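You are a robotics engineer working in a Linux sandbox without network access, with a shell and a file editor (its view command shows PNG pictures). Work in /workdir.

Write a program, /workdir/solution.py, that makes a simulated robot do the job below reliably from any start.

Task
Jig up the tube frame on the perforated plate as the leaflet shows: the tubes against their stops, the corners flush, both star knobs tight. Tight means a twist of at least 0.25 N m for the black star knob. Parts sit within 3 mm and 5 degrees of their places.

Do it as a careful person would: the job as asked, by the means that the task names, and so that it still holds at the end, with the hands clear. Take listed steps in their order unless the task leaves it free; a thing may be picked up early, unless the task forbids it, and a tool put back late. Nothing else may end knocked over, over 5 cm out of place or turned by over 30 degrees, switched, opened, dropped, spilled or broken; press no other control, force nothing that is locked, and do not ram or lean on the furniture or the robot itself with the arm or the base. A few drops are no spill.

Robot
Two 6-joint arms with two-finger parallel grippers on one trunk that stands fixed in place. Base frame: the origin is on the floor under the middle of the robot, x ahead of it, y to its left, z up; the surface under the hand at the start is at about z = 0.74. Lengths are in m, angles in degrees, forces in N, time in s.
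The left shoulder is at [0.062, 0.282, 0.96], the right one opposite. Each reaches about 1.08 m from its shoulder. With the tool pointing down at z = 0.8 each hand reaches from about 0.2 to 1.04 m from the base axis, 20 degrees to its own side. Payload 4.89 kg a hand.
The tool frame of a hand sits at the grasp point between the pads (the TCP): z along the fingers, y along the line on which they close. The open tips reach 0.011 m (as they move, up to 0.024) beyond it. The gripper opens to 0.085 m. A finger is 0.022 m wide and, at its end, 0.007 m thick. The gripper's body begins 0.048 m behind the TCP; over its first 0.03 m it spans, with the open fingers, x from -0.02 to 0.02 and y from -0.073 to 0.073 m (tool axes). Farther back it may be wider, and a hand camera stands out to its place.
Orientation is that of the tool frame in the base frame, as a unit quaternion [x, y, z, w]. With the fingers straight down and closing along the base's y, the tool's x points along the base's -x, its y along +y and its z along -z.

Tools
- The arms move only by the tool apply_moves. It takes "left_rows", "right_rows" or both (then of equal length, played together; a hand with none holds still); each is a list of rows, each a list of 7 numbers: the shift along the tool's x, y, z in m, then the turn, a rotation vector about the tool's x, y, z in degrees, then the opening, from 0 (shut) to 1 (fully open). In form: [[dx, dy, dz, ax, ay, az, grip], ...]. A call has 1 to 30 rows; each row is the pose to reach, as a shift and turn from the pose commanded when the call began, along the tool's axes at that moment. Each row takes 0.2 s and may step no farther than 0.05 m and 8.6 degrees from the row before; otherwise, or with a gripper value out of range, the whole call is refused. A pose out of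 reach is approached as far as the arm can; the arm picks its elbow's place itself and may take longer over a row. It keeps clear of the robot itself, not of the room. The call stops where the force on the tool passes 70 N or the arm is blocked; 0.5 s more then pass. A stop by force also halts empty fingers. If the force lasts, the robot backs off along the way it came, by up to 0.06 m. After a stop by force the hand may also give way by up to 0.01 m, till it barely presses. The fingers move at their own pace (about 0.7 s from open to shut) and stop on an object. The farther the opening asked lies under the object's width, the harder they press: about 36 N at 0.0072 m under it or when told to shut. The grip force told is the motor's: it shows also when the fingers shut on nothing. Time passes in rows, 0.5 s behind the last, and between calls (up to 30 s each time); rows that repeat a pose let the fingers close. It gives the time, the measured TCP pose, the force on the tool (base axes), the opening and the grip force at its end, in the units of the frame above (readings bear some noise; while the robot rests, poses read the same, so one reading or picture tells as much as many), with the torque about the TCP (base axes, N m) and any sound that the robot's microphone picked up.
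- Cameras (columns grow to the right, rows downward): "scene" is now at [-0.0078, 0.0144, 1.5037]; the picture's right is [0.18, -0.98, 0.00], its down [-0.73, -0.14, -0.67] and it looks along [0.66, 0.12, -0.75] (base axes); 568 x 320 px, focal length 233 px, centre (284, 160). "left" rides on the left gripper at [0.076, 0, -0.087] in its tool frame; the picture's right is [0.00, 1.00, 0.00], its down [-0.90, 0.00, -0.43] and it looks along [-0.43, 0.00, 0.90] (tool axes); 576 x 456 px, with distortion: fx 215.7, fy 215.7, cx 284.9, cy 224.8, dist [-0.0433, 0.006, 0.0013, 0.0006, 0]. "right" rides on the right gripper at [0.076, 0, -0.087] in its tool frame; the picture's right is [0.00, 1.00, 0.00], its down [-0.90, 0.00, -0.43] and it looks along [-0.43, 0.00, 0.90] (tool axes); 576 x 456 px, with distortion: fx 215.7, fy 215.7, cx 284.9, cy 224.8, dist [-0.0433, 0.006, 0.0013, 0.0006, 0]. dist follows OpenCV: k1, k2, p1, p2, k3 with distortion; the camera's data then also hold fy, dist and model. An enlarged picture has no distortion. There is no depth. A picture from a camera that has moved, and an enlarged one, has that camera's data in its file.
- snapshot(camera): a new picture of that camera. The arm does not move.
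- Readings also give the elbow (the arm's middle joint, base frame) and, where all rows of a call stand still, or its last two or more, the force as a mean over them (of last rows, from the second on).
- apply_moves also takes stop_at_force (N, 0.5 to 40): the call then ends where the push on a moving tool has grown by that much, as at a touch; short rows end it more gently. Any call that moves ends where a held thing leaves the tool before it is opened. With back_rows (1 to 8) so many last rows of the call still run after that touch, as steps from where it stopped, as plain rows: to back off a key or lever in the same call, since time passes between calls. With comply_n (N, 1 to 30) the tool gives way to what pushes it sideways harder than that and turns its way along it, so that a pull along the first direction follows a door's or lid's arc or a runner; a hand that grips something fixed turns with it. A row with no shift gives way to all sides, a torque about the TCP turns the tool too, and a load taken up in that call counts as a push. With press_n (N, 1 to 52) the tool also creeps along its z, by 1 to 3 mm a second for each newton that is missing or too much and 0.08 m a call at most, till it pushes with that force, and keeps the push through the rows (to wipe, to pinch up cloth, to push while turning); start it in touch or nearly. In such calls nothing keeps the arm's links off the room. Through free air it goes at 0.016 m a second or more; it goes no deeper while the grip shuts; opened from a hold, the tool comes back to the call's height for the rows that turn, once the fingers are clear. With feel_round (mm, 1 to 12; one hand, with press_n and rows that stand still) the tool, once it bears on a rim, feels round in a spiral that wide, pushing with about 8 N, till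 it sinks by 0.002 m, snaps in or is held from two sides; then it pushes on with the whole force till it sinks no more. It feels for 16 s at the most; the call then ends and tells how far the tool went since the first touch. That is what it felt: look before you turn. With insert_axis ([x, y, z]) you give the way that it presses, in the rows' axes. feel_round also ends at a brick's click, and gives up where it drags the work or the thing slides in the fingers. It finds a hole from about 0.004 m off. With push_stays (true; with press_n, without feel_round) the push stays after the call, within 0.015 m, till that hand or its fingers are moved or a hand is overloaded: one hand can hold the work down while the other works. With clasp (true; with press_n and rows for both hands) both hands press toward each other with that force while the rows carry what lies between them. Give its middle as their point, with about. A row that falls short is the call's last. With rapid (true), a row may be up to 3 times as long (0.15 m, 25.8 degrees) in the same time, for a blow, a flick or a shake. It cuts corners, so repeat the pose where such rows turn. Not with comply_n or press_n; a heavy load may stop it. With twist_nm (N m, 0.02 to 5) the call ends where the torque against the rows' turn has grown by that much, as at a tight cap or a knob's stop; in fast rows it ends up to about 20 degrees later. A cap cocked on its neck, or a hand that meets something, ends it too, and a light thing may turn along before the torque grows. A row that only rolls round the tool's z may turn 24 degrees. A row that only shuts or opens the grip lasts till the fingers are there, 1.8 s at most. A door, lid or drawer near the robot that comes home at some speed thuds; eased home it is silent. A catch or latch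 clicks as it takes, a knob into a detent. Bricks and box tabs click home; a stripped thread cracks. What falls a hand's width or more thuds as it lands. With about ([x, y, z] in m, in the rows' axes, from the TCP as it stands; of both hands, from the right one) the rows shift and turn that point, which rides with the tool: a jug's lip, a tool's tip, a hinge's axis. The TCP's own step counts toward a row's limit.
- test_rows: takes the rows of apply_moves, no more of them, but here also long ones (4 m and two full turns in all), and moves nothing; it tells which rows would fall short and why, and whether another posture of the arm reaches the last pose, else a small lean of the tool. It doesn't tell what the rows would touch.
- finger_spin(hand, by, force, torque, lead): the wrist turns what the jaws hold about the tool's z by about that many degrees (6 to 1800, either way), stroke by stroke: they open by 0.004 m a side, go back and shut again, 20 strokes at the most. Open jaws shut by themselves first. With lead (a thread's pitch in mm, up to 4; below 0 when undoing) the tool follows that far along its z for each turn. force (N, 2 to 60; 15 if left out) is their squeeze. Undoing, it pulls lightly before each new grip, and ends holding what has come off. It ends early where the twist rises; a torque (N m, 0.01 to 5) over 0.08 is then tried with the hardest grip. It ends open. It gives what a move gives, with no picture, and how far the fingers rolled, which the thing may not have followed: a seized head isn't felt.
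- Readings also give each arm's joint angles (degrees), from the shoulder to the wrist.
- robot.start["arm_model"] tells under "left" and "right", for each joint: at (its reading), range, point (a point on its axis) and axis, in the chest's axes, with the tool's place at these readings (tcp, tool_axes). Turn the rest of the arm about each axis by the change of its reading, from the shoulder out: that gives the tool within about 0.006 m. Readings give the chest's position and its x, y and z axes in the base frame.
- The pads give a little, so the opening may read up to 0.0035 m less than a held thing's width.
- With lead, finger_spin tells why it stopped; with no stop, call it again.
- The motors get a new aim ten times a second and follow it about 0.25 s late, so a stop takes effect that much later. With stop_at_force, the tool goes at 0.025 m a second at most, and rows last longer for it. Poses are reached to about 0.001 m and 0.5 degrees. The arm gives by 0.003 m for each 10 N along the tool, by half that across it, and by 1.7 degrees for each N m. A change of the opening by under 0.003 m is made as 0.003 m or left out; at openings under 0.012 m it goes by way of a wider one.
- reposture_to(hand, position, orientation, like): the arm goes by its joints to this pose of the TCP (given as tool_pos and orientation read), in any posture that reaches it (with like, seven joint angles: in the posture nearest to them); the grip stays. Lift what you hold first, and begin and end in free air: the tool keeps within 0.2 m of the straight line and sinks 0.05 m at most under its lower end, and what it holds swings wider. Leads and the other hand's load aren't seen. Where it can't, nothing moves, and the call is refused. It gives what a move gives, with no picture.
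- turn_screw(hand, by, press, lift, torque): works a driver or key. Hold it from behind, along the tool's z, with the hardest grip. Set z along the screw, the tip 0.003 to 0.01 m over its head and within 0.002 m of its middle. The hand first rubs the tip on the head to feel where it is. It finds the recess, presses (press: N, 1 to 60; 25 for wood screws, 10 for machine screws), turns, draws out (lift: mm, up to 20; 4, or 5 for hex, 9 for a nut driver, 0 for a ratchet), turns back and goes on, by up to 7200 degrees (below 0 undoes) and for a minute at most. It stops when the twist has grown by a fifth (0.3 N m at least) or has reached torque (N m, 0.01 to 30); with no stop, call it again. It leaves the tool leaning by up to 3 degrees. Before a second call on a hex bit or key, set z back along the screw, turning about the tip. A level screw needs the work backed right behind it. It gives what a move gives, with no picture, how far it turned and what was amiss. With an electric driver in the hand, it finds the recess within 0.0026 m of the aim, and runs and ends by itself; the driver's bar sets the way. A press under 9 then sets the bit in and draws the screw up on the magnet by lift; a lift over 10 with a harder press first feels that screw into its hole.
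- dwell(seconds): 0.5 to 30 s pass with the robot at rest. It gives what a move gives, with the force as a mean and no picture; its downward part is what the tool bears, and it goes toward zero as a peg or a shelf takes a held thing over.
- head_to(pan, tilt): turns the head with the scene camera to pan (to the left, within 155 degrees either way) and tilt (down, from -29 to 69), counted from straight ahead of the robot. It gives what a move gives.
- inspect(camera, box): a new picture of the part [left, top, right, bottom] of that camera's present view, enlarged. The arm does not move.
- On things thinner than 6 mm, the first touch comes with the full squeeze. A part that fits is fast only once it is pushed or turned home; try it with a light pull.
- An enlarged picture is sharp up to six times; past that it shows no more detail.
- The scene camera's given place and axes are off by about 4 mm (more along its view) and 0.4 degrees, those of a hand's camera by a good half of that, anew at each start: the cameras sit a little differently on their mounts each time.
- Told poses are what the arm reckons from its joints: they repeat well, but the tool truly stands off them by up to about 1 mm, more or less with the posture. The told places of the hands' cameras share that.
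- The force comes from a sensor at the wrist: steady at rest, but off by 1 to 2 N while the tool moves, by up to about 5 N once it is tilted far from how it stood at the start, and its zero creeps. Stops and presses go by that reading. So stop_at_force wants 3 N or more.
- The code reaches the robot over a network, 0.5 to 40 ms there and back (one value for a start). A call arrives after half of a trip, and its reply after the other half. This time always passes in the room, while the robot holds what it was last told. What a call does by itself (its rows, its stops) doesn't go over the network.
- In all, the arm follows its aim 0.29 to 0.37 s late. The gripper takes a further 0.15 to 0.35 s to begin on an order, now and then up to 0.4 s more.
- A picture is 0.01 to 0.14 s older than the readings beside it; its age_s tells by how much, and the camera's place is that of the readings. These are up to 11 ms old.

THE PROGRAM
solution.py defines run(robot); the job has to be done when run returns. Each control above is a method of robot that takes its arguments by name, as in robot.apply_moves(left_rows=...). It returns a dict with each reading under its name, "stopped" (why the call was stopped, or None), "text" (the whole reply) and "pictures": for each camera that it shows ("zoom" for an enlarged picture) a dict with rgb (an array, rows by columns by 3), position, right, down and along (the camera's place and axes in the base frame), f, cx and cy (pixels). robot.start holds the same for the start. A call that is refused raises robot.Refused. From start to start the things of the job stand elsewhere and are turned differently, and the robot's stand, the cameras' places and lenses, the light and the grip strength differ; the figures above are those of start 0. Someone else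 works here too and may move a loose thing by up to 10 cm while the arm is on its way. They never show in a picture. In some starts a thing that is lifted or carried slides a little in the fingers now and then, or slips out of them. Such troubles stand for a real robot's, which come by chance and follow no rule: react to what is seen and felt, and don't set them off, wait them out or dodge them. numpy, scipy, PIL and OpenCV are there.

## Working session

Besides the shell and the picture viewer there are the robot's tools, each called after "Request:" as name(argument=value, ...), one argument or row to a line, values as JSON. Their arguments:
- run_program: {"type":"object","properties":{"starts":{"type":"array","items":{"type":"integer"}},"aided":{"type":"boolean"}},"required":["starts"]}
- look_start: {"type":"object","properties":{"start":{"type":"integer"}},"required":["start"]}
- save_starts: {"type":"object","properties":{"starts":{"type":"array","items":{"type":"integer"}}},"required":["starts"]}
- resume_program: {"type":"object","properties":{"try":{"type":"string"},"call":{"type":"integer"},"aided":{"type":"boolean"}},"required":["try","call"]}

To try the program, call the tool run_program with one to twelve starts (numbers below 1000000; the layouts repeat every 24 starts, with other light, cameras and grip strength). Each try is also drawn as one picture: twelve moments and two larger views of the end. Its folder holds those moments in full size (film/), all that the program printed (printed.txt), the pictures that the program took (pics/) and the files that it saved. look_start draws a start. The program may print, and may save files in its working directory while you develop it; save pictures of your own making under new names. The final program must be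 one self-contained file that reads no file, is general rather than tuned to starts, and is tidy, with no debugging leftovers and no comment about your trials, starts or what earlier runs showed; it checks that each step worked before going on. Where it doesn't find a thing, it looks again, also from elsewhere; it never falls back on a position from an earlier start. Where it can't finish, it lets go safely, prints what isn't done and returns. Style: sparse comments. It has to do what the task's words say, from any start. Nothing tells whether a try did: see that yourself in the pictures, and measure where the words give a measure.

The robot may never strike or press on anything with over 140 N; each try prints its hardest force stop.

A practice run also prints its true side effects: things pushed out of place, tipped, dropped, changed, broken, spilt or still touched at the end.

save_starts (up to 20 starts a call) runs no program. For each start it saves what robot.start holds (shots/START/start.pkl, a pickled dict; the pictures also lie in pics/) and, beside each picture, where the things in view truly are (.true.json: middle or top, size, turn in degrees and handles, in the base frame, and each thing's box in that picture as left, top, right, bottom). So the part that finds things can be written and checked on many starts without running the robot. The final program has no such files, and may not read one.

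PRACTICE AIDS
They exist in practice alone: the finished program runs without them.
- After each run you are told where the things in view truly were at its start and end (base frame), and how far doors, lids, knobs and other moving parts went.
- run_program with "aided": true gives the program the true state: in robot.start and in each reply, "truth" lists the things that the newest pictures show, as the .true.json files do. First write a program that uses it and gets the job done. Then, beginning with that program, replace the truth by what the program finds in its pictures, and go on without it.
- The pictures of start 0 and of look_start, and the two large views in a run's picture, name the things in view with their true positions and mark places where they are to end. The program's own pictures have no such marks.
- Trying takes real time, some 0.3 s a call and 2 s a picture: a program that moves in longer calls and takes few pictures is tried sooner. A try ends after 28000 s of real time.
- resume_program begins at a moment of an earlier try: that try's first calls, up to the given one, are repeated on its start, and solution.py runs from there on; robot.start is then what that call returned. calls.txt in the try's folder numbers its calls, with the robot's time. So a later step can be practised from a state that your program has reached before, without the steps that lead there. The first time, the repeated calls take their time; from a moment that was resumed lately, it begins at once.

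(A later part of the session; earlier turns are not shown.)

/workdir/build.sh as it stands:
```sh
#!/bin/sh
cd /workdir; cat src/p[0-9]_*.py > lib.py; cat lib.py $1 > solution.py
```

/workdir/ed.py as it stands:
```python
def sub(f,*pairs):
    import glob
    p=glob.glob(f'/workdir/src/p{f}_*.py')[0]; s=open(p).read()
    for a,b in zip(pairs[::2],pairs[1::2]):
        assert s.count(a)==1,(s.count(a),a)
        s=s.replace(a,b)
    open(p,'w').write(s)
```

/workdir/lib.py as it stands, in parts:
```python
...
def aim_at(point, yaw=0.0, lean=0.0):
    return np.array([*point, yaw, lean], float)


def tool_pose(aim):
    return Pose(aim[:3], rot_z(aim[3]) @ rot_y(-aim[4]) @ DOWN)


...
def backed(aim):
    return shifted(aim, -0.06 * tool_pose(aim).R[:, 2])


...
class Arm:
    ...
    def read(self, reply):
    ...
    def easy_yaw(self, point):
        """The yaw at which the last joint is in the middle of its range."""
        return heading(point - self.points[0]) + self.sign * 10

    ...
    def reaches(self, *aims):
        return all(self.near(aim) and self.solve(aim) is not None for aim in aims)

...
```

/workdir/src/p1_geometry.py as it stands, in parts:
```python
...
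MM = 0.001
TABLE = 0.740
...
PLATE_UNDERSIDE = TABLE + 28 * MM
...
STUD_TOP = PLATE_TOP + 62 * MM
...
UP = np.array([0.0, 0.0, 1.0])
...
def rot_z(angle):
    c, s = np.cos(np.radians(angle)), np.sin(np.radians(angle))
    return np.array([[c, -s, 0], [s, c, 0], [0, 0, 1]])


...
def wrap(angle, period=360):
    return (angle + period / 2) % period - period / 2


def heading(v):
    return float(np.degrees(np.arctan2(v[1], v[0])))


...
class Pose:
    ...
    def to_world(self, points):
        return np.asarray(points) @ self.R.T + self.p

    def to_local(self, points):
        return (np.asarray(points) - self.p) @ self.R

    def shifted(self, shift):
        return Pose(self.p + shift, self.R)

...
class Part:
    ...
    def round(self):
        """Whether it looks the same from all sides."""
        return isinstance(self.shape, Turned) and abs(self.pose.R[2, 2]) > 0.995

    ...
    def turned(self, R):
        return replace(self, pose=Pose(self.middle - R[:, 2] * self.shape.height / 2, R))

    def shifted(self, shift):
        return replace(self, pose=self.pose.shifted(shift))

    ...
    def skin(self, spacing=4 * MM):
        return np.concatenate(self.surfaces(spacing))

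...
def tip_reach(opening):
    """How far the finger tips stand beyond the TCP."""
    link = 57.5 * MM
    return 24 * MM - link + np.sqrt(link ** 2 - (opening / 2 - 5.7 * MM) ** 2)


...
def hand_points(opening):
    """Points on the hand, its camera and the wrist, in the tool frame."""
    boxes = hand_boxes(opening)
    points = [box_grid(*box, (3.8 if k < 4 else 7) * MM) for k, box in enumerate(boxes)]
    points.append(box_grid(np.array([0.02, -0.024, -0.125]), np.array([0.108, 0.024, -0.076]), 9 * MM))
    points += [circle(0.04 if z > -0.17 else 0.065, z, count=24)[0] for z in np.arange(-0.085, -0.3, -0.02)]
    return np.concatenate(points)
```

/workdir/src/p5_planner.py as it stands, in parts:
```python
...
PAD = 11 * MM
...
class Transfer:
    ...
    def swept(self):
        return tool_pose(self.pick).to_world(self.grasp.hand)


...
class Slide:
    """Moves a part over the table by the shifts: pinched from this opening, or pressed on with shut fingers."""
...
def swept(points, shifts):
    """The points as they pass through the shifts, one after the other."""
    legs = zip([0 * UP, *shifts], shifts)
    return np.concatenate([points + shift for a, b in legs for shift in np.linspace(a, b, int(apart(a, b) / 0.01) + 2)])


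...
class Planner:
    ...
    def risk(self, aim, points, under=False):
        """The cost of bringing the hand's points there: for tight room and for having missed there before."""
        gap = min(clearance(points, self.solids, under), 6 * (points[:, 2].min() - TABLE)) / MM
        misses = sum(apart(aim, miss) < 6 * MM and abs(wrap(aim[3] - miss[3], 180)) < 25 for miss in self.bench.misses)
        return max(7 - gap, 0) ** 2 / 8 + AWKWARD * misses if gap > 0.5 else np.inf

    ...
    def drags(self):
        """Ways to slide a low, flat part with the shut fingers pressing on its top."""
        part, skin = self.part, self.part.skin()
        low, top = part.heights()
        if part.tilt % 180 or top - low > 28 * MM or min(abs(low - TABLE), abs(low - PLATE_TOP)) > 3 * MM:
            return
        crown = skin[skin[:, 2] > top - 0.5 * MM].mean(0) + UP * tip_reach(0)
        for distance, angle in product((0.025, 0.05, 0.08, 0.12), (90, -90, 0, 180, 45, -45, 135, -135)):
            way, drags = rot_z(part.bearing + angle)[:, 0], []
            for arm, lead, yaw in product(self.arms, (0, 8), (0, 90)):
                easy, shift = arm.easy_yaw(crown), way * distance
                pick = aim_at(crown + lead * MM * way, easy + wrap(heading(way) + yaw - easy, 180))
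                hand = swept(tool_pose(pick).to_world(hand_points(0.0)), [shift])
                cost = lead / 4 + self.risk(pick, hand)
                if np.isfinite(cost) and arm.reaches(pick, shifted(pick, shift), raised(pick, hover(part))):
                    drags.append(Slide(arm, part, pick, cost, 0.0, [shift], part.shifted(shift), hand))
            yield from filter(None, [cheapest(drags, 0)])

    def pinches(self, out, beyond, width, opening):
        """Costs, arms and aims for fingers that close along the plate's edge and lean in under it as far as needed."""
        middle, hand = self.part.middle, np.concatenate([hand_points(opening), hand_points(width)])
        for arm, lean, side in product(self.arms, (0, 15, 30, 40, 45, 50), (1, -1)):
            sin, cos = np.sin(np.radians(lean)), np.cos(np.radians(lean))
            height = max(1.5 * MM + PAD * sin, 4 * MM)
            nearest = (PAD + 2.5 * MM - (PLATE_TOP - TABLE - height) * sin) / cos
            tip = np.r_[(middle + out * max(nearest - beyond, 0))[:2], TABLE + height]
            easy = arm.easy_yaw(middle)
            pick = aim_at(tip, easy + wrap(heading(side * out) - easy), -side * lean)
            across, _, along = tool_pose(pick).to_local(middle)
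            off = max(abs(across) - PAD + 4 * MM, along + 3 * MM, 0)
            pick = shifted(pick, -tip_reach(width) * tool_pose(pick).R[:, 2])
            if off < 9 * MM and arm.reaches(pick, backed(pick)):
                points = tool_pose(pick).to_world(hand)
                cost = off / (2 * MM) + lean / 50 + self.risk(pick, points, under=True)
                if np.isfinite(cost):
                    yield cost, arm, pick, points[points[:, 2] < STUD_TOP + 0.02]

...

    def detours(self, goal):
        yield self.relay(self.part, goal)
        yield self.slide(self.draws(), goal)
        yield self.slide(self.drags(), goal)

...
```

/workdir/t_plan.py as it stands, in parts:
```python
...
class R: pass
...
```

```bash
cd /workdir && python - <<'EOF'
from ed import sub
s=open('src/p5_planner.py').read()
a=s.index('    def pinches(self'); b=s.index('    def detours')
s=s[:a]+'''    def pinches(self, out, beyond):
        """Slides with no way yet: the fingers close along the plate's edge, lean in under it, and square the part to it."""
        part = self.part
        square = part.turned(rot_z(wrap(heading(out) - part.bearing, 90)) @ part.pose.R)
        width, span = (round(np.ptp(p.skin() @ np.cross(UP, out)), 3) for p in (square, part))
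        opening = max(width, span) + 12 * MM
        for arm, lean, side, inward in product(self.arms, (0, 15, 30, 40), (1, -1), (0, 6 * MM)) if span < 0.06 else ():
            sin, cos = np.sin(np.radians(lean)), np.cos(np.radians(lean))
            height = max(1.5 * MM + PAD * sin, 4 * MM)
            nearest = (PAD + 3 * MM - (PLATE_UNDERSIDE - TABLE - height) * sin) / cos
            tip = np.r_[(part.middle + out * max(nearest - beyond, -inward))[:2], TABLE + height]
            easy = arm.easy_yaw(tip)
            pick = aim_at(tip, easy + wrap(heading(side * out) - easy), -side * lean)
            across, _, along = tool_pose(pick).to_local(part.middle)
            off = max(abs(across) - PAD + 4 * MM, along + 3 * MM, 0)
            pick = shifted(pick, -tip_reach(width) * tool_pose(pick).R[:, 2])
            if off < 10 * MM and arm.reaches(pick, backed(pick)):
                hand = tool_pose(pick).to_world(np.concatenate([hand_points(opening), hand_points(width)]))
                cost = off / (2 * MM) + lean / 50 + self.risk(pick, hand, under=True)
                yield Slide(arm, part, pick, cost, opening, [], square, hand[hand[:, 2] < STUD_TOP + 0.02])

    def draws(self):
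        """Ways to pinch a part at or under the plate's edge and draw it into the open."""
        slab, middle = self.bench.slab, self.part.middle
        local = slab.foot.to_local(middle)[:2]
        beyond = abs(local) - slab[1:3]
        for k in np.argsort(-beyond) if beyond.max() < 0.03 and middle[2] < PLATE_UNDERSIDE else ():
            out = slab.foot.R[:, k] * np.sign(local[k])
            pinches = sorted((p for p in self.pinches(out, beyond[k]) if np.isfinite(p.cost)), key=lambda p: p.cost)
            for pinch, distance, side, outward in product(pinches[:4], np.arange(0, 0.2, 0.02), (1, -1), (0.05 - beyond[k], 0)):
                aside = side * distance * np.cross(UP, out)
                shifts = [aside, aside + outward * out]
                end, path = shifted(pinch.pick, shifts[1]), swept(pinch.swept, shifts)
                cost = max(pinch.cost, self.risk(end, path, under=True), self.risk(end, pinch.swept + shifts[1]))
                if np.isfinite(cost) and pinch.arm.reaches(end, backed(end)):
                    yield replace(pinch, cost=cost, shifts=shifts, goal=pinch.goal.shifted(shifts[1]), swept=path)

'''+s[b:]
open('src/p5_planner.py','w').write(s)
sub(5,'product(self.arms, (0, 8), (0, 90))','product(self.arms, (0, 8, 18), (0, 90))')
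EOF
sh build.sh; (timeout 570 python t_mc.py 0 80 stop > v/o1.txt 2>&1 &); timeout 570 python t_mc.py 110 200 "pin,long tube,short tube,cross plate,bar,ring,knob" > v/o2.txt 2>&1; sleep 3; grep -c ^ok v/o1.txt v/o2.txt; grep -h "BAD\|DRA\|Error\|line" v/o1.txt v/o2.txt | cut -c1-230
```

```text
v/o1.txt:48
v/o2.txt:87
ok  3 9 0 stop 90 [-61 163  12] 172 47s knob VIA l c12.8 [38.  0.]>[15.  0.] 7s; DRAW stop l [ 90. -30.] [180.  62.] c9.4 36s; stop90 VIA l c5.3 [ 0. -0.]>[-135.    0.] 4s; stop90 VIA l c1.2 [ 45. -45.]>[-37.  45.] 0s;
ok  4 8 5 stop 90 [ -3 178  12] -71 7s DRAW stop l [ 90. -15.] [-160.   -0.] c8.3 4s; stop90 VIA l c6.3 [-90.  20.]>[ 0. 20.] 2s; stop90 VIA l c2.6 [  0. -45.]>[23. 45.] 1s;
ok  8 8 1 stop 90 [-82 184  12] -138 3s DRAW stop l [ 90. -15.] [-80.  -0.] c3.1 0s; stop90 VIA l c0.0 [ 0. 45.]>[ 23. -45.] 0s;
ok  11 1 0 stop 90 [-80 174  12] -175 13s DRAW stop l [ 90. -15.] [140.   1.] c6.2 5s; ring VIA l c7.7 [-15.   0.]>[15.  0.] 4s; DRAW stop l [-90.  30.] [-80.  -0.] c3.8 1s; stop90 VIA l c0.1 [ 0. 40.]>[ 53. -50.] 0s; stop l c5.7 
ok  29 11 0 stop 90 [-88 184  12] 142 3s DRAW stop l [-90.  15.] [-80.  -0.] c4.2 1s; stop90 VIA l c2.6 [ 0. 40.]>[ 23. -50.] 1s;
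ok  33 10 2 stop 90 [-61 184  12] 144 4s DRAW stop l [ 90. -30.] [-100.    1.] c4.9 2s; stop90 VIA l c1.8 [-0. 40.]>[ 30. -50.] 0s; stop90 VIA l c4.5 [ 1. -0.]>[180.   0.] 1s; stop90 VIA l c0.0 [ -0. -45.]>[22. 45.] 0s;
ok  40 6 4 stop 90 [ 76 197  12] 115 11s pin VIA l c6.4 [83.  0.]>[15.  0.] 2s; DRAW stop l [90.  0.] [20. 29.] c2.2 8s; stop90 VIA l c0.6 [ 90. -45.]>[-52.  45.] 0s;
ok  110 7 18 knob 0 [31 56 55] 0 16s DRAG knob l [-90.   0.] [-25.   0.] c2.7 16s; knob VIA l c0.9 [-75.   0.]>[8. 0.] 0s;
ok  111 5 9 long tube 0 [  16 -176   12] 6 2s DRAG long tube r [96.  0.] [  5. -50.] c5.1 2s;
ok  117 1 17 knob 0 [126 170  13] 0 3s DRAW knob l [ 90. -40.] [-0. 55.] c4.8 1s;
BAD 134 9 17 knob 0 [ 58 153  13] 0 9s knob:NONE(9s)
ok  136 11 7 pin 90 [-58 188  11] -177 24s DRAW pin l [90.  0.] [-120.   -0.] c4.6 23s; pin90 VIA l c2.6 [ 0. 40.]>[ 23. -50.] 1s;
ok  161 11 12 cross plate 0 [ -27 -206    5] -75 1s DRAG cross plate r [-75.   0.] [ 13. -48.] c1.8 1s;
BAD 164 6 6 pin 90 [-109  -51   11] 11 0s pin:NONE(0s)
ok  166 11 15 ring 0 [120 172   4] 0 5s DRAW ring l [  0. -15.] [-0. 40.] c6.7 3s;
ok  169 10 12 cross plate 0 [ -33 -224    5] 149 0s DRAG cross plate l [-121.    0.] [-13. -21.] c1.4 0s;
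ok  176 2 18 knob 180 [ 78 188  13] -5 7s DRAW knob l [ 91. -15.] [20. 38.] c3.6 3s; knob180 VIA l c1.6 [-52.  40.]>[-90. -50.] 4s; knob90 VIA l c0.6 [-90.  45.]>[ 46. -45.] 0s;
BAD 179 11 17 knob 50 [ 8 60 59] -44 1s knob:NONE(1s)
ok  183 11 18 knob 180 [ 87 173  13] 137 7s DRAW knob l [ 90. -30.] [20. 53.] c3.9 3s; knob180 VIA l c1.6 [-52.  40.]>[-90. -50.] 3s; knob90 VIA l c0.5 [-90.  45.]>[ 23. -45.] 0s;
ok  188 5 7 pin 90 [ 46 183  11] 3 61s knob VIA l c13.8 [46.  0.]>[8. 0.] 50s; DRAW pin l [ 91. -30.] [60. 43.] c5.8 6s; pin90 VIA l c3.9 [ 1. -0.]>[90. -0.] 5s; pin90 VIA l c0.4 [ 90. -50.]>[16. 40.] 0s;
```

```bash
cd /workdir && ls && wc -l src/*.py && cat build.sh
```

```text
build.sh
dd.py
dev.py
ds.py
ed.py
inj.sh
kn.py
lg.py
lib.py
lib0.py
mont.py
pics
runs
rv.py
shots
slips.py
solution.py
src
src_021
src_023
start0
t1.py
t2.py
t3.py
t4.py
t5.py
t6.py
t7.py
t8.py
t_find.py
t_mc.py
t_plan.py
t_st.py
t_sus.py
t_x.py
v
x_debug.py
x_drop.py
x_inject.py
x_probe.py
x_survey.py
x_t.py
  361 src/p1_geometry.py
  252 src/p2_camera.py
  303 src/p3_finding.py
  157 src/p4_arm.py
  297 src/p5_planner.py
  496 src/p6_job.py
 1866 total
#!/bin/sh
cd /workdir; cat src/p[0-9]_*.py > lib.py; cat lib.py $1 > solution.py
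```

```bash
cd /workdir && cat src/p1_geometry.py src/p2_camera.py
```

```text
"""Jig up the tube frame on the perforated plate, in the leaflet's order.

Stops go in B1 F1 A3 G3 B5 F5 and pins in D2 D4; then come the long tubes, short tubes,
cross plate, clamp bars, thrust rings and star knobs. Lengths are in m, angles in degrees.
"""
import copy
from collections import Counter, namedtuple
from dataclasses import dataclass, replace
from functools import cache
from itertools import chain, islice, product, zip_longest

import cv2
import numpy as np
from scipy.optimize import least_squares
from scipy.spatial.transform import Rotation

MM = 0.001
TABLE = 0.740
PLATE_TOP = TABLE + 42 * MM
PLATE_UNDERSIDE = TABLE + 28 * MM
RACK_TOP = TABLE + 24 * MM
STUD_TOP = PLATE_TOP + 62 * MM
SHANK = 18 * MM
HOLE_PITCH = 50 * MM
THREAD_PITCH = 1.5 * MM
STUDS = ("B3", "F3")
HOLES = [c + r for c in "ABCDEFG" for r in "12345" if c + r not in STUDS]
UP = np.array([0.0, 0.0, 1.0])
DOWN = np.diag([-1.0, 1.0, -1.0])


# ---------------------------------------------------------------- geometry

def turn(vector):
    return Rotation.from_rotvec(np.asarray(vector, float), degrees=True).as_matrix()


def turn_of(matrix):
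    return Rotation.from_matrix(matrix).as_rotvec(degrees=True)


def rot_y(angle):
    c, s = np.cos(np.radians(angle)), np.sin(np.radians(angle))
    return np.array([[c, 0, s], [0, 1, 0], [-s, 0, c]])


def rot_z(angle):
    c, s = np.cos(np.radians(angle)), np.sin(np.radians(angle))
    return np.array([[c, -s, 0], [s, c, 0], [0, 0, 1]])


def unit(v):
    return v / (np.linalg.norm(v, axis=-1, keepdims=True) + 1e-12)


def wrap(angle, period=360):
    return (angle + period / 2) % period - period / 2


def heading(v):
    return float(np.degrees(np.arctan2(v[1], v[0])))


def apart(a, b):
    return float(np.hypot(a[0] - b[0], a[1] - b[1]))


class Pose:
    def __init__(self, p, R=None):
        self.p = np.array(p, float)
        self.R = np.eye(3) if R is None else R

    def __matmul__(self, other):
        return Pose(self.p + self.R @ other.p, self.R @ other.R)

    def inverse(self):
        return Pose(-self.R.T @ self.p, self.R.T)

    def to_world(self, points):
        return np.asarray(points) @ self.R.T + self.p

    def to_local(self, points):
        return (np.asarray(points) - self.p) @ self.R

    def shifted(self, shift):
        return Pose(self.p + shift, self.R)

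    @property
    def yaw(self):
        return heading(self.R[:, 0])


def hole(name):
    """A hole's place in the plate's frame, whose origin is the middle of its top."""
    return np.array([int(name[1]) - 3, 3 - "ABCDEFG".index(name[0]), 0]) * HOLE_PITCH


# ---------------------------------------------------------------- shapes

def circle(radius, z, centre=(0, 0), lobes=0.0, count=None):
    """Points of a level circle (or six-lobed star) and their tangents."""
    count = count or int(np.clip(radius * 4000, 16, 72))
    a = np.linspace(0, 2 * np.pi, count, endpoint=False)[:, None] + [0, 1e-3]
    r = radius * (1 + lobes * np.cos(6 * a))
    points = np.stack([centre[0] + r * np.cos(a), centre[1] + r * np.sin(a), z + 0 * a], -1)
    return points[:, 0], unit(points[:, 1] - points[:, 0])


def segment(a, b, count):
    a, b = np.array(a, float), np.array(b, float)
    share = (np.arange(count)[:, None] + 0.5) / count
    return a + share * (b - a), np.tile(unit(b - a), (count, 1))


def joined(curves):
    return tuple(np.concatenate(c) for c in zip(*curves))


class Turned:
    """A part turned about its z axis; the profile holds (radius, z, lobes) in mm, from the foot up."""

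    def __init__(self, profile, solids, bore=()):
        self.profile = np.array([(r * MM, z * MM, lobes) for r, z, lobes in profile])
        self.bore = [(r * MM, z * MM) for r, z in bore]
        self.solids = [(r * MM, None, z0 * MM, z1 * MM) for r, z0, z1 in solids]
        self.height = self.profile[-1, 1]
        self.radius = max(s[0] for s in self.solids)

    def contains(self, points):
        r, z, lobes = self.profile.T
        z = z + np.arange(len(z)) * 1e-9
        outer = np.interp(points[..., 2], z, r, left=0, right=0)
        angle = np.arctan2(points[..., 1], points[..., 0])
        outer = outer * (1 + np.interp(points[..., 2], z, lobes) * np.cos(6 * angle))
        radial = np.hypot(points[..., 0], points[..., 1])
        inner = np.interp(points[..., 2], *np.array(self.bore).T[::-1]) + 0.05 * MM if self.bore else -1
        return (radial < outer - 0.05 * MM) & (radial > inner)

    def edges(self, eye):
        """The rims and outline that can be seen from the eye."""
        curves = [circle(r, z, lobes=lobes) for r, z, lobes in self.profile]
        curves += [circle(r, z) for r, z in self.bore]
        toward, distance = np.arctan2(eye[1], eye[0]), np.hypot(eye[0], eye[1])
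        for (r0, z0, lobes), (r1, z1, _) in zip(self.profile, self.profile[1:]):
            if r0 == r1 and not lobes and distance > 2 * r0:
                for a in toward + np.arccos(r0 / distance) * np.array([-1, 1]):
                    x, y = r0 * np.cos(a), r0 * np.sin(a)
                    curves.append(segment((x, y, z0), (x, y, z1), int((z1 - z0) / (1.5 * MM))))
        points, tangents = joined(curves)
        steps = np.geomspace(0.3 * MM, 60 * MM, 40)[:, None]
        seen = ~self.contains(points[:, None] + unit(eye - points)[:, None] * steps).any(1)
        return points[seen], tangents[seen]


class Block:
    """A bar or tube along its x axis, with holes through its top; sizes in mm."""

    def __init__(self, length, width, height, holes=(), rounding=0.0):
        self.length, self.width, self.height = length * MM, width * MM, height * MM
        self.holes = [(x * MM, r * MM) for x, r in holes]
        self.rounding = rounding * MM
        self.solids = [(self.length / 2, self.width / 2, 0, self.height)]
        self.radius = np.hypot(self.length, self.width) / 2

    def contains(self, points):
        x, y, z = np.moveaxis(points, -1, 0)
        inside = (abs(x) < self.length / 2) & (abs(y) < self.width / 2) & (z >= 0) & (z <= self.height)
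        for at, radius in self.holes:
            inside &= np.hypot(x - at, y) > radius
        return inside

    def edges(self, eye):
        a, b, h, r = self.length / 2, self.width / 2 - self.rounding, self.height, self.rounding
        curves = [segment((s * a, -b, h), (s * a, b, h), 20) for s in (-1, 1)]
        for s in (-1, 1):
            ray = unit(np.array([b - s * eye[1], eye[2] - h + r]))
            y, z = r * (ray[::-1] if ray[0] > -0.1 else np.full(2, 0.7))
            curves.append(segment((-a, s * (b + y), h - r + z), (a, s * (b + y), h - r + z), 40))
        return joined(curves + [circle(radius, h, (x, 0), count=32) for x, radius in self.holes])


class Plate:
    rims = joined([circle(8 * MM, 0, hole(name), count=20) for name in HOLES])

    def edges(self, eye):
        return self.rims


SHAPES = {
    "stop": Turned([(6.9, 0, 0), (7.7, 0.8, 0), (7.7, 18, 0), (12.5, 18, 0), (12.5, 39, 0), (11.5, 40, 0)],
                   [(7.7, 0, 18), (12.5, 18, 40)]),
    "pin": Turned([(6.9, 0, 0), (7.7, 0.8, 0), (7.7, 18, 0), (11, 18, 0), (11, 25.3, 0), (10.3, 26, 0),
                   (6, 26, 0), (6, 41, 0), (3.5, 48, 0)], [(7.7, 0, 18), (11, 18, 26), (6, 26, 48)]),
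    "ring": Turned([(13, 0, 0), (13.8, 0.8, 0), (13.8, 8.2, 0), (13, 9, 0)], [(13.8, 0, 9)],
                   bore=[(6.3, 0), (5.3, 1), (5.3, 8), (6.3, 9)]),
    "knob": Turned([(10, 0, 0), (10, 12, 0), (20.7, 12, 0.06), (20.7, 23, 0.06), (18.3, 26, 0.06)],
                   [(10, 0, 12), (22, 12, 26)]),
    "long tube": Block(274, 25, 25, rounding=2),
    "short tube": Block(123, 25, 25, rounding=2),
    "cross plate": Block(123, 40, 10, holes=[(-50, 6.4), (50, 6.4)]),
    "bar": Block(160, 40, 12, holes=[(0, 5.5)]),
    "plate": Plate(),
    "rack": Block(195, 95, 24),
    "leaflet": Block(24, 420, 1),
}
COUNTS = {"stop": 6, "pin": 2, "long tube": 2, "short tube": 2, "cross plate": 1, "bar": 2, "ring": 2, "knob": 2}
COLOURS = {"pin": "brass", "knob": "black", "bar": "orange", "rack": "blue"}
TILTS = {"stop": (0, 90, 180), "pin": (0, 90), "knob": (0, 50, 90, 180)}


@dataclass(eq=False)
class Part:
    kind: str
    pose: Pose
    merit: float = 0.0

    @classmethod
    def resting(cls, kind, place, floor, yaw=0.0, tilt=0):
        shape, R = SHAPES[kind], rot_z(yaw) @ rot_y(tilt)
        lowest = min(z * R[2, 2] + radius * R[2, 0] for radius, _, *ends in shape.solids for z in ends)
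        return cls(kind, Pose([*(place[:2] - R[:2, 2] * shape.height / 2), floor - lowest], R))

    @property
    def shape(self):
        return SHAPES[self.kind]

    @property
    def colour(self):
        return COLOURS.get(self.kind, "metal")

    @property
    def middle(self):
        return self.pose.to_world(UP * self.shape.height / 2)

    @property
    def tilt(self):
        """The nearest of the tilts at which the part can rest."""
        return max(TILTS.get(self.kind, (0,)), key=lambda tilt: np.cos(np.radians(tilt) - np.arccos(self.pose.R[2, 2].clip(-1, 1))))

    @property
    def round(self):
        """Whether it looks the same from all sides."""
        return isinstance(self.shape, Turned) and abs(self.pose.R[2, 2]) > 0.995

    @property
    def axis(self):
        return self.pose.R[:, 0 if isinstance(self.shape, Block) else 2]

    @property
    def bearing(self):
        return heading(self.axis)

    @property
    def level(self):
        """The pose rolled about the part's axis till its y axis is level."""
        pitch = np.degrees(np.arccos(np.clip(self.axis[2], -1, 1))) - 90 * isinstance(self.shape, Block)
        return self.turned(rot_z(self.bearing) @ rot_y(pitch)).pose

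    def turned(self, R):
        return replace(self, pose=Pose(self.middle - R[:, 2] * self.shape.height / 2, R))

    def shifted(self, shift):
        return replace(self, pose=self.pose.shifted(shift))

    def settled(self, floor):
        rest = Part.resting(self.kind, self.middle, floor, self.bearing, self.tilt)
        return rest if isinstance(self.shape, Block) else rest.turned(rest.pose.R @ self.level.R.T @ self.pose.R)

    def surfaces(self, spacing):
        return [self.pose.to_world(surface(*solid, spacing)) for solid in self.shape.solids]

    def skin(self, spacing=4 * MM):
        return np.concatenate(self.surfaces(spacing))

    def heights(self):
        z = self.skin(1)[:, 2]
        return z.min(), z.max()

    def solids(self):
        solids = []
        for points in self.surfaces(1):
            foot = Pose([*points.mean(0)[:2], points[:, 2].min()], rot_z(self.bearing))
            a, b, _ = abs(foot.to_local(points)).max(0)
            solids.append(Solid(foot, a, None if self.round else b, points[:, 2].max()))
        return solids


# An upright box with half sizes a and b, or a cylinder of radius a, from its foot to its top.
Solid = namedtuple("Solid", "foot a b top")


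def box_grid(low, high, spacing):
    """Points on the surface of a box."""
    counts = [int(np.ceil(abs(b - a) / spacing)) + 1 for a, b in zip(low, high)]
    index = np.indices(counts).reshape(3, -1).T
    last = np.maximum(np.array(counts) - 1, 1)
    return low + (high - low) * (index / last)[((index == 0) | (index == last)).any(1)]


def surface(a, b, z0, z1, spacing):
    if b is None:
        return np.concatenate([circle(a, z, count=24)[0] for z in np.linspace(z0, z1, 4)])
    return box_grid(np.array([-a, -b, z0]), np.array([a, b, z1]), spacing)


def outside(solid, points):
    """Level distance of the points from a solid's footprint, negative within it."""
    place, a, b, _ = solid
    x, y, _ = np.moveaxis(place.to_local(points), -1, 0)
    if b is None:
        return np.hypot(x, y) - a
    x, y = abs(x) - a, abs(y) - b
    return np.hypot(np.maximum(x, 0), np.maximum(y, 0)) + np.minimum(np.maximum(x, y), 0)


def clearance(points, solids, under=False):
    """The least gap between the points and the solids; a gap above one counts fourfold. Under frees the room below them."""
    least = 0.05
    low, high = points.min(0), points.max(0)
    for solid in solids:
        place, a, b, top = solid
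        reach = a + (b or 0) + max(least, 0)
        if (place.p[:2] > low[:2] - reach).all() and (place.p[:2] < high[:2] + reach).all():
            near = points[(points[:, 2] < top + max(least, 0) / 4) & (points[:, 2] > under * place.p[2])]
            if len(near):
                least = min(least, float(np.maximum(outside(solid, near), 4 * (near[:, 2] - top)).min()))
    return least


# ---------------------------------------------------------------- the hand's outline

FULL_OPENING = 0.085


def tip_reach(opening):
    """How far the finger tips stand beyond the TCP."""
    link = 57.5 * MM
    return 24 * MM - link + np.sqrt(link ** 2 - (opening / 2 - 5.7 * MM) ** 2)


def hand_boxes(opening):
    """Fingers, links and palm as (low corner, high corner) in the tool frame."""
    tip, pad = tip_reach(opening), opening / 2
    boxes = []
    for half_x, inner, outer, start, end in ((11, 0, 7.5, 0, 38), (8, 7, 14, 6, 40), (14, 0, 22, 39, 48),
                                             (19, 0, 32, 45, 60), (20, -4, 42, 60, 80)):
        low = np.array([-half_x * MM, pad + inner * MM, tip - end * MM])
        high = np.array([half_x * MM, min(pad + outer * MM, 0.076), tip - start * MM])
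        boxes += [(low, high), (low * [1, -1, 1], high * [1, -1, 1])]
    boxes.append((np.array([-0.021, -0.074, -0.085]), np.array([0.021, 0.074, -0.047])))
    return boxes


@cache
def hand_points(opening):
    """Points on the hand, its camera and the wrist, in the tool frame."""
    boxes = hand_boxes(opening)
    points = [box_grid(*box, (3.8 if k < 4 else 7) * MM) for k, box in enumerate(boxes)]
    points.append(box_grid(np.array([0.02, -0.024, -0.125]), np.array([0.108, 0.024, -0.076]), 9 * MM))
    points += [circle(0.04 if z > -0.17 else 0.065, z, count=24)[0] for z in np.arange(-0.085, -0.3, -0.02)]
    return np.concatenate(points)


# ---------------------------------------------------------------- pictures

def sample(image, uv):
    flat = (uv.reshape(-1, 2) - 0.5).astype(np.float32)
    count = len(flat)
    flat = np.pad(flat, ((0, -count % 512), (0, 0))).reshape(-1, 512, 2)
    values = cv2.remap(image, flat, None, cv2.INTER_LINEAR)
    return values.reshape(-1, *image.shape[2:])[:count].reshape(*uv.shape[:-1], *image.shape[2:])


def ramp(x, start, end):
    return np.clip((x - start) / (end - start), 0, 1)


class View:
    """A picture and its camera. The mount corrects the camera's told place; wood is the table's usual tone."""

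    def __init__(self, picture, mount=None, tool=None, opening=None, wood=(-0.25, -0.11, 4.9)):
        self.rgb = np.asarray(picture["rgb"], np.float32)
        u, _, v = np.linalg.svd(np.array([picture[k] for k in ("right", "down", "along")], float).T)
        self.told = Pose(picture["position"], u @ v)
        self.camera = self.told @ mount if mount else self.told
        self.f, self.centre = picture["f"], np.array([picture["cx"], picture["cy"]])
        self.distortion = picture.get("dist")
        self.tool, self.opening = tool, opening
        self.tensors, self.colours = {}, {}
        red, green, blue = np.moveaxis(np.log(cv2.GaussianBlur(self.rgb, (0, 0), 1) + 6), -1, 0)
        tones = np.dstack([blue - green, green - red, (red + green + blue) / 3])
        wooden = (abs(tones[..., 0] + 0.28) < 0.17) & (abs(tones[..., 1] + 0.11) < 0.13)
        self.wood = np.median(tones[wooden], 0) if wooden.mean() > 0.2 else np.float32(wood)
        self.tones = tones - self.wood
        self.free = np.zeros(self.rgb.shape[:2], np.float32)
        self.free[2:-2, 2:-2] = 1
        self.frame = self.free.copy()
        if tool:
            self.free = self.without([tool.to_world(box_grid(*box, 0.02)) for box in hand_boxes(opening)]).free

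    def without(self, bodies):
        """The same view with the outlines of these convex bodies (sets of points) left out."""
        view = copy.copy(self)
        view.free = self.free.copy()
        for points in bodies:
            points = points[self.camera.to_local(points)[:, 2] > 0.01]
            if len(points):
                pixels = np.clip(self.project(points), -2e4, 2e4).astype(np.int32)
                cv2.fillConvexPoly(view.free, cv2.convexHull(pixels), 0)
        return view

    def colour(self, name):
        """How well each pixel fits a material, judged against the table's wood."""
        if not self.colours:
            a, b, light = np.moveaxis(self.tones, -1, 0)
            cool = 2 * a + 1.4 * b
            grey = ramp(cool, 0.2, 0.55) * ramp(cool, 1.9, 1.5) * ramp(b - 0.73 * a, 0.14, 0.08)
            self.colours |= {
                "metal": grey * ramp(light, -1, 0.1),
                "black": ramp(light, -0.4, -0.7) * ramp(cool, 0.1, 0.4) * ramp(cool, 1.7, 1.3),
                "orange": ramp(b, -0.22, -0.35),
                "brass": ramp(a, -0.15, -0.4) * ramp(b, -0.35, -0.22),
                "blue": ramp(cool, 1.4, 1.8),
                "wood": ramp(abs(cool), 0.45, 0.3),
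            }
        return self.colours[name]

    def project(self, points, camera=None):
        q = (camera or self.camera).to_local(points)
        xy = q[..., :2] / np.maximum(q[..., 2:], 1e-3)
        if self.distortion is not None:
            k1, k2, p1, p2 = self.distortion[:4]
            x, y = xy[..., 0], xy[..., 1]
            r = np.minimum(x * x + y * y, 4)
            gain = 1 + k1 * r + k2 * r * r
            xy = np.stack([x * gain + 2 * p1 * x * y + p2 * (r + 2 * x * x),
                           y * gain + 2 * p2 * x * y + p1 * (r + 2 * y * y)], -1)
        return xy * self.f + self.centre

    def pixel_size(self, point):
        return float(np.linalg.norm(point - self.camera.p)) / self.f

    def shows(self, points):
        return sample(self.free, self.project(points)) > 0.99

    def gradients(self, blur):
        """Colour structure tensor, in units of the picture's noise."""
        if blur not in self.tensors:
            rgb = cv2.GaussianBlur(self.rgb, (0, 0), blur)
            hues = np.diff(np.log(rgb + 25), axis=2)
            image = np.dstack([np.sqrt(rgb.mean(2) + 6), 3 * hues])
            gx, gy = cv2.Sobel(image, -1, 1, 0) * blur / 8, cv2.Sobel(image, -1, 0, 1) * blur / 8
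            tensor = np.dstack([(gx * gx).sum(2), (gx * gy).sum(2), (gy * gy).sum(2)])
            noise = np.percentile((tensor[..., 0] + tensor[..., 2])[::3, ::3], 35)
            self.tensors[blur] = tensor / np.float32(6 * noise + 0.002)
        return self.tensors[blur]

    def edge_strength(self, uv, normals, blur):
        """Squared colour gradient across a curve, less what runs along it."""
        xx, xy, yy = np.moveaxis(sample(self.gradients(blur), uv), -1, 0)
        nx, ny = normals[..., 0], normals[..., 1]
        across = xx * nx * nx + 2 * xy * nx * ny + yy * ny * ny
        return np.maximum(across - 4 * (xx + yy - across), 0)

    def outline(self, shape, pose, held=False):
        """The shape's edge points in view (in its own frame), their pixels, normals and tangents."""
        points, tangents = shape.edges(pose.to_local(self.camera.p))
        world = pose.to_world(points)
        uv = self.project(world)
        along = unit(self.project(pose.to_world(points + tangents * 1e-4)) - uv)
        seen = sample(self.free, uv) > 0.99
        if held:
            between = abs(self.tool.to_local(world)[:, 1]) < self.opening / 2 + 1.5 * MM
            seen |= between & (sample(self.frame, uv) > 0.99) & (self.tool.to_local(world)[:, 0] > -0.1)
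        return points[seen], uv[seen], (along[:, ::-1] * [1, -1])[seen], tangents[seen]

    def edge_offsets(self, uv, normals, reach, blur):
        """The offset in pixels from each point to the edge near it, and whether there is one."""
        steps = np.arange(-reach - 1, reach + 1.01, 0.5)
        g = np.sqrt(self.edge_strength(uv[:, None] + normals[:, None] * steps[:, None], normals[:, None], blur))
        peaks = (g[:, 1:-1] >= g[:, :-2]) & (g[:, 1:-1] > g[:, 2:])
        merit = peaks * np.sqrt(g[:, 1:-1]) * np.exp(-0.7 * (steps[1:-1] / reach) ** 2)
        k = merit.argmax(1) + 1
        a, b, c = (g[np.arange(len(g)), np.clip(k + j, 0, len(steps) - 1)] for j in (-2, 0, 2))
        offset = steps[k] + np.clip(0.5 * (a - c) / np.minimum(a - 2 * b + c, -1e-6), -0.5, 0.5)
        return offset, (merit.max(1) > 0) & (b > 1)


def moved(pose, motions, amounts, pivot):
    """The pose after a sum of motions, each a shift and a turn about the pivot."""
    motion = np.asarray(amounts) @ motions
    R = turn(motion[3:])
    return Pose(pivot + R @ (pose.p - pivot) + motion[:3], R @ pose.R)


def shift_along(axis):
    return np.r_[np.asarray(axis) * MM, 0, 0, 0]


def turn_about(axis):
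    return np.r_[0, 0, 0, axis]


SLIDE = np.array([shift_along([1, 0, 0]), shift_along([0, 1, 0])])
SLIDE_AND_TURN = np.vstack([SLIDE, turn_about(UP)])
FREE = np.array([motion(axis) for motion in (shift_along, turn_about) for axis in np.eye(3)])


def search(views, shape, poses, axes, spans, held=False, steps=16):
    """The poses, each shifted along the axes to where its edges match best; the best match first."""
    size = np.mean([view.pixel_size(poses[0].p) for view in views])
    blur = min((1, 2, 3, 5, 8), key=lambda b: abs(b - spans[-1] / size / steps))
    grids = [np.linspace(-s, s, 2 * int(np.ceil(s / size / blur)) + 1) for s in spans]
    shifts = np.stack(np.meshgrid(*grids), -1).reshape(-1, len(spans))
    matches = []
    for pose in poses:
        scores = np.zeros(len(shifts))
        for view in views:
            points, uv, normals, _ = view.outline(shape, pose, held)
            if len(points) >= 20:
                thin = slice(None, None, len(points) * len(views) // 160 + 1)
                world, uv, normals = pose.to_world(points[thin]), uv[thin], normals[thin]
                rates = np.array([(view.project(world + axis * MM) - uv) / MM for axis in axes])
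                g = np.sqrt(view.edge_strength(uv + np.tensordot(shifts, rates, 1), normals, blur))
                scores += (g / (g + 2)).mean(1)
        matches.append((scores.max(), pose.shifted(shifts[scores.argmax()] @ np.array(axes)) if scores.any() else pose))
    return [pose for _, pose in sorted(matches, key=lambda match: -match[0])]


def edge_misfit(view, shape, pose, nudged, reach, held):
    """For each edge point: offset, whether found, whether lengthwise, tolerance, and rates for the nudged poses."""
    points, uv, normals, tangents = view.outline(shape, pose, held)
    if len(points) < 20:
        return np.zeros((0, 4 + len(nudged)))
    offset, found = view.edge_offsets(uv, normals, reach, 1)
    tolerance = np.full(len(uv), np.clip(0.6 * MM / view.pixel_size(pose.p), 1.2, 2))
    rates = [((view.project(other.to_world(points)) - uv) * normals).sum(1) for other in nudged]
    return np.column_stack([offset, found, abs(tangents[:, 0]) > 0.7, tolerance, *rates])


def refine(views, shape, pose, motions, doubt=None, pivot=None, held=False, reaches=(4, 2.5, 1.5)):
    """Fit the shape's edges to the pictures. Gives the pose and the share of edge points that agree."""
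    pivot = pose.p if pivot is None else pivot
    weights = 1 / np.array(doubt if doubt is not None else [5.0] * len(motions))
    x, agree = np.zeros(len(motions)), 0.0
    for reach in reaches:
        now, *nudged = (moved(pose, motions, x + 0.1 * e, pivot) for e in np.eye(len(x) + 1)[:, 1:])
        table = np.concatenate([edge_misfit(view, shape, now, nudged, reach, held) for view in views])
        (offset, found, lengthwise, tolerance), rates = table[:, :4].T, table[:, 4:] / 0.1
        if found.sum() < 12:
            return pose, 0.0
        step = np.zeros(len(x))
        for _ in range(6):
            w = found / (1 + ((offset - rates @ step) / (0.2 + 0.25 * reach)) ** 2) ** 2
            step = np.linalg.solve((rates.T * w) @ rates + np.diag(weights ** 2),
                                   (rates.T * w) @ offset - weights ** 2 * x)
        x += step
        good = found * (abs(offset - rates @ step) < tolerance)
        agree = min(float(good[side].mean()) for side in (lengthwise == 1, lengthwise == 0) if side.sum() >= 10)
    return moved(pose, motions, x, pivot), agree


def level_grid(low, high, z, size):
    """Points of a level plane; rows run along x and columns along y."""
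    x, y = np.meshgrid(np.arange(low[0], high[0], size), np.arange(low[1], high[1], size), indexing="ij")
    return np.dstack([x, y, np.full_like(x, z)])


def find_plate(views):
    """Rough pose of the plate, from its grid of dark holes."""
    size, spots = 2.5 * MM, 0
    grid = level_grid((0.2, -0.7), (1.3, 0.7), PLATE_TOP, size)
    for view in views:
        blue, seen = sample(np.log(view.rgb[..., 2] + 10), view.project(grid)), view.shows(grid)
        closed = cv2.morphologyEx(blue, cv2.MORPH_CLOSE, np.ones((11, 11)))
        dark = np.minimum(closed - blue, 0.5) * seen
        spots = spots + cv2.GaussianBlur(dark, (0, 0), 1.5) - cv2.GaussianBlur(dark, (0, 0), 5)
    best = (0.0, None)
    for yaw in np.arange(-40, 40.1, 1.0):
        kernel = np.zeros((161, 161), np.float32)
        for name in HOLES:
            kernel[tuple(np.round(80 + (rot_z(yaw) @ hole(name))[:2] / size).astype(int))] = 1 / len(HOLES)
        score = cv2.filter2D(spots, -1, kernel, borderType=cv2.BORDER_CONSTANT)
        if score.max() > best[0]:
            best = (float(score.max()), Pose(grid.reshape(-1, 3)[score.argmax()], rot_z(yaw)))
    return best[1] if best[0] > 0.06 else None


def calibrate(views, plate):
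    """The camera's mount error and the plate's pose, from views of the plate with the wrist turned."""
    shape = SHAPES["plate"]
    found = []
    for view in views:
        poses = [plate @ Pose([0, 0, 0], rot_z(a)) for a in (-1, 0, 1)]
        pose = search([view], shape, poses, np.eye(3)[:2], (12 * MM, 12 * MM))[0]
        pose, agree = refine([view], shape, pose, FREE, reaches=(5, 4, 2.5, 1.5))
        points, uv, normals, _ = view.outline(shape, pose)
        offset, good = view.edge_offsets(uv, normals, 1.5, 1)
        if agree > 0.4:
            found.append((view, points[good], (uv + normals * offset[:, None])[good], normals[good]))
    if len(found) < 3:
        return None

    def unpack(x):
        return Pose(x[3:6] * MM, turn(x[6:])), moved(plate, SLIDE_AND_TURN, x[:3], plate.p)

    def misfit(x):
        mount, pose = unpack(x)
        parts = [((v.project(pose.to_world(p), v.told @ mount) - uv) * n).sum(1) for v, p, uv, n in found]
        return np.concatenate(parts + [x[3:6] / 3, x[6:] / 0.4])

    fit = least_squares(misfit, np.zeros(9), loss="soft_l1", f_scale=0.5)
    return unpack(fit.x) if np.median(abs(fit.fun)) < 0.8 else None
```

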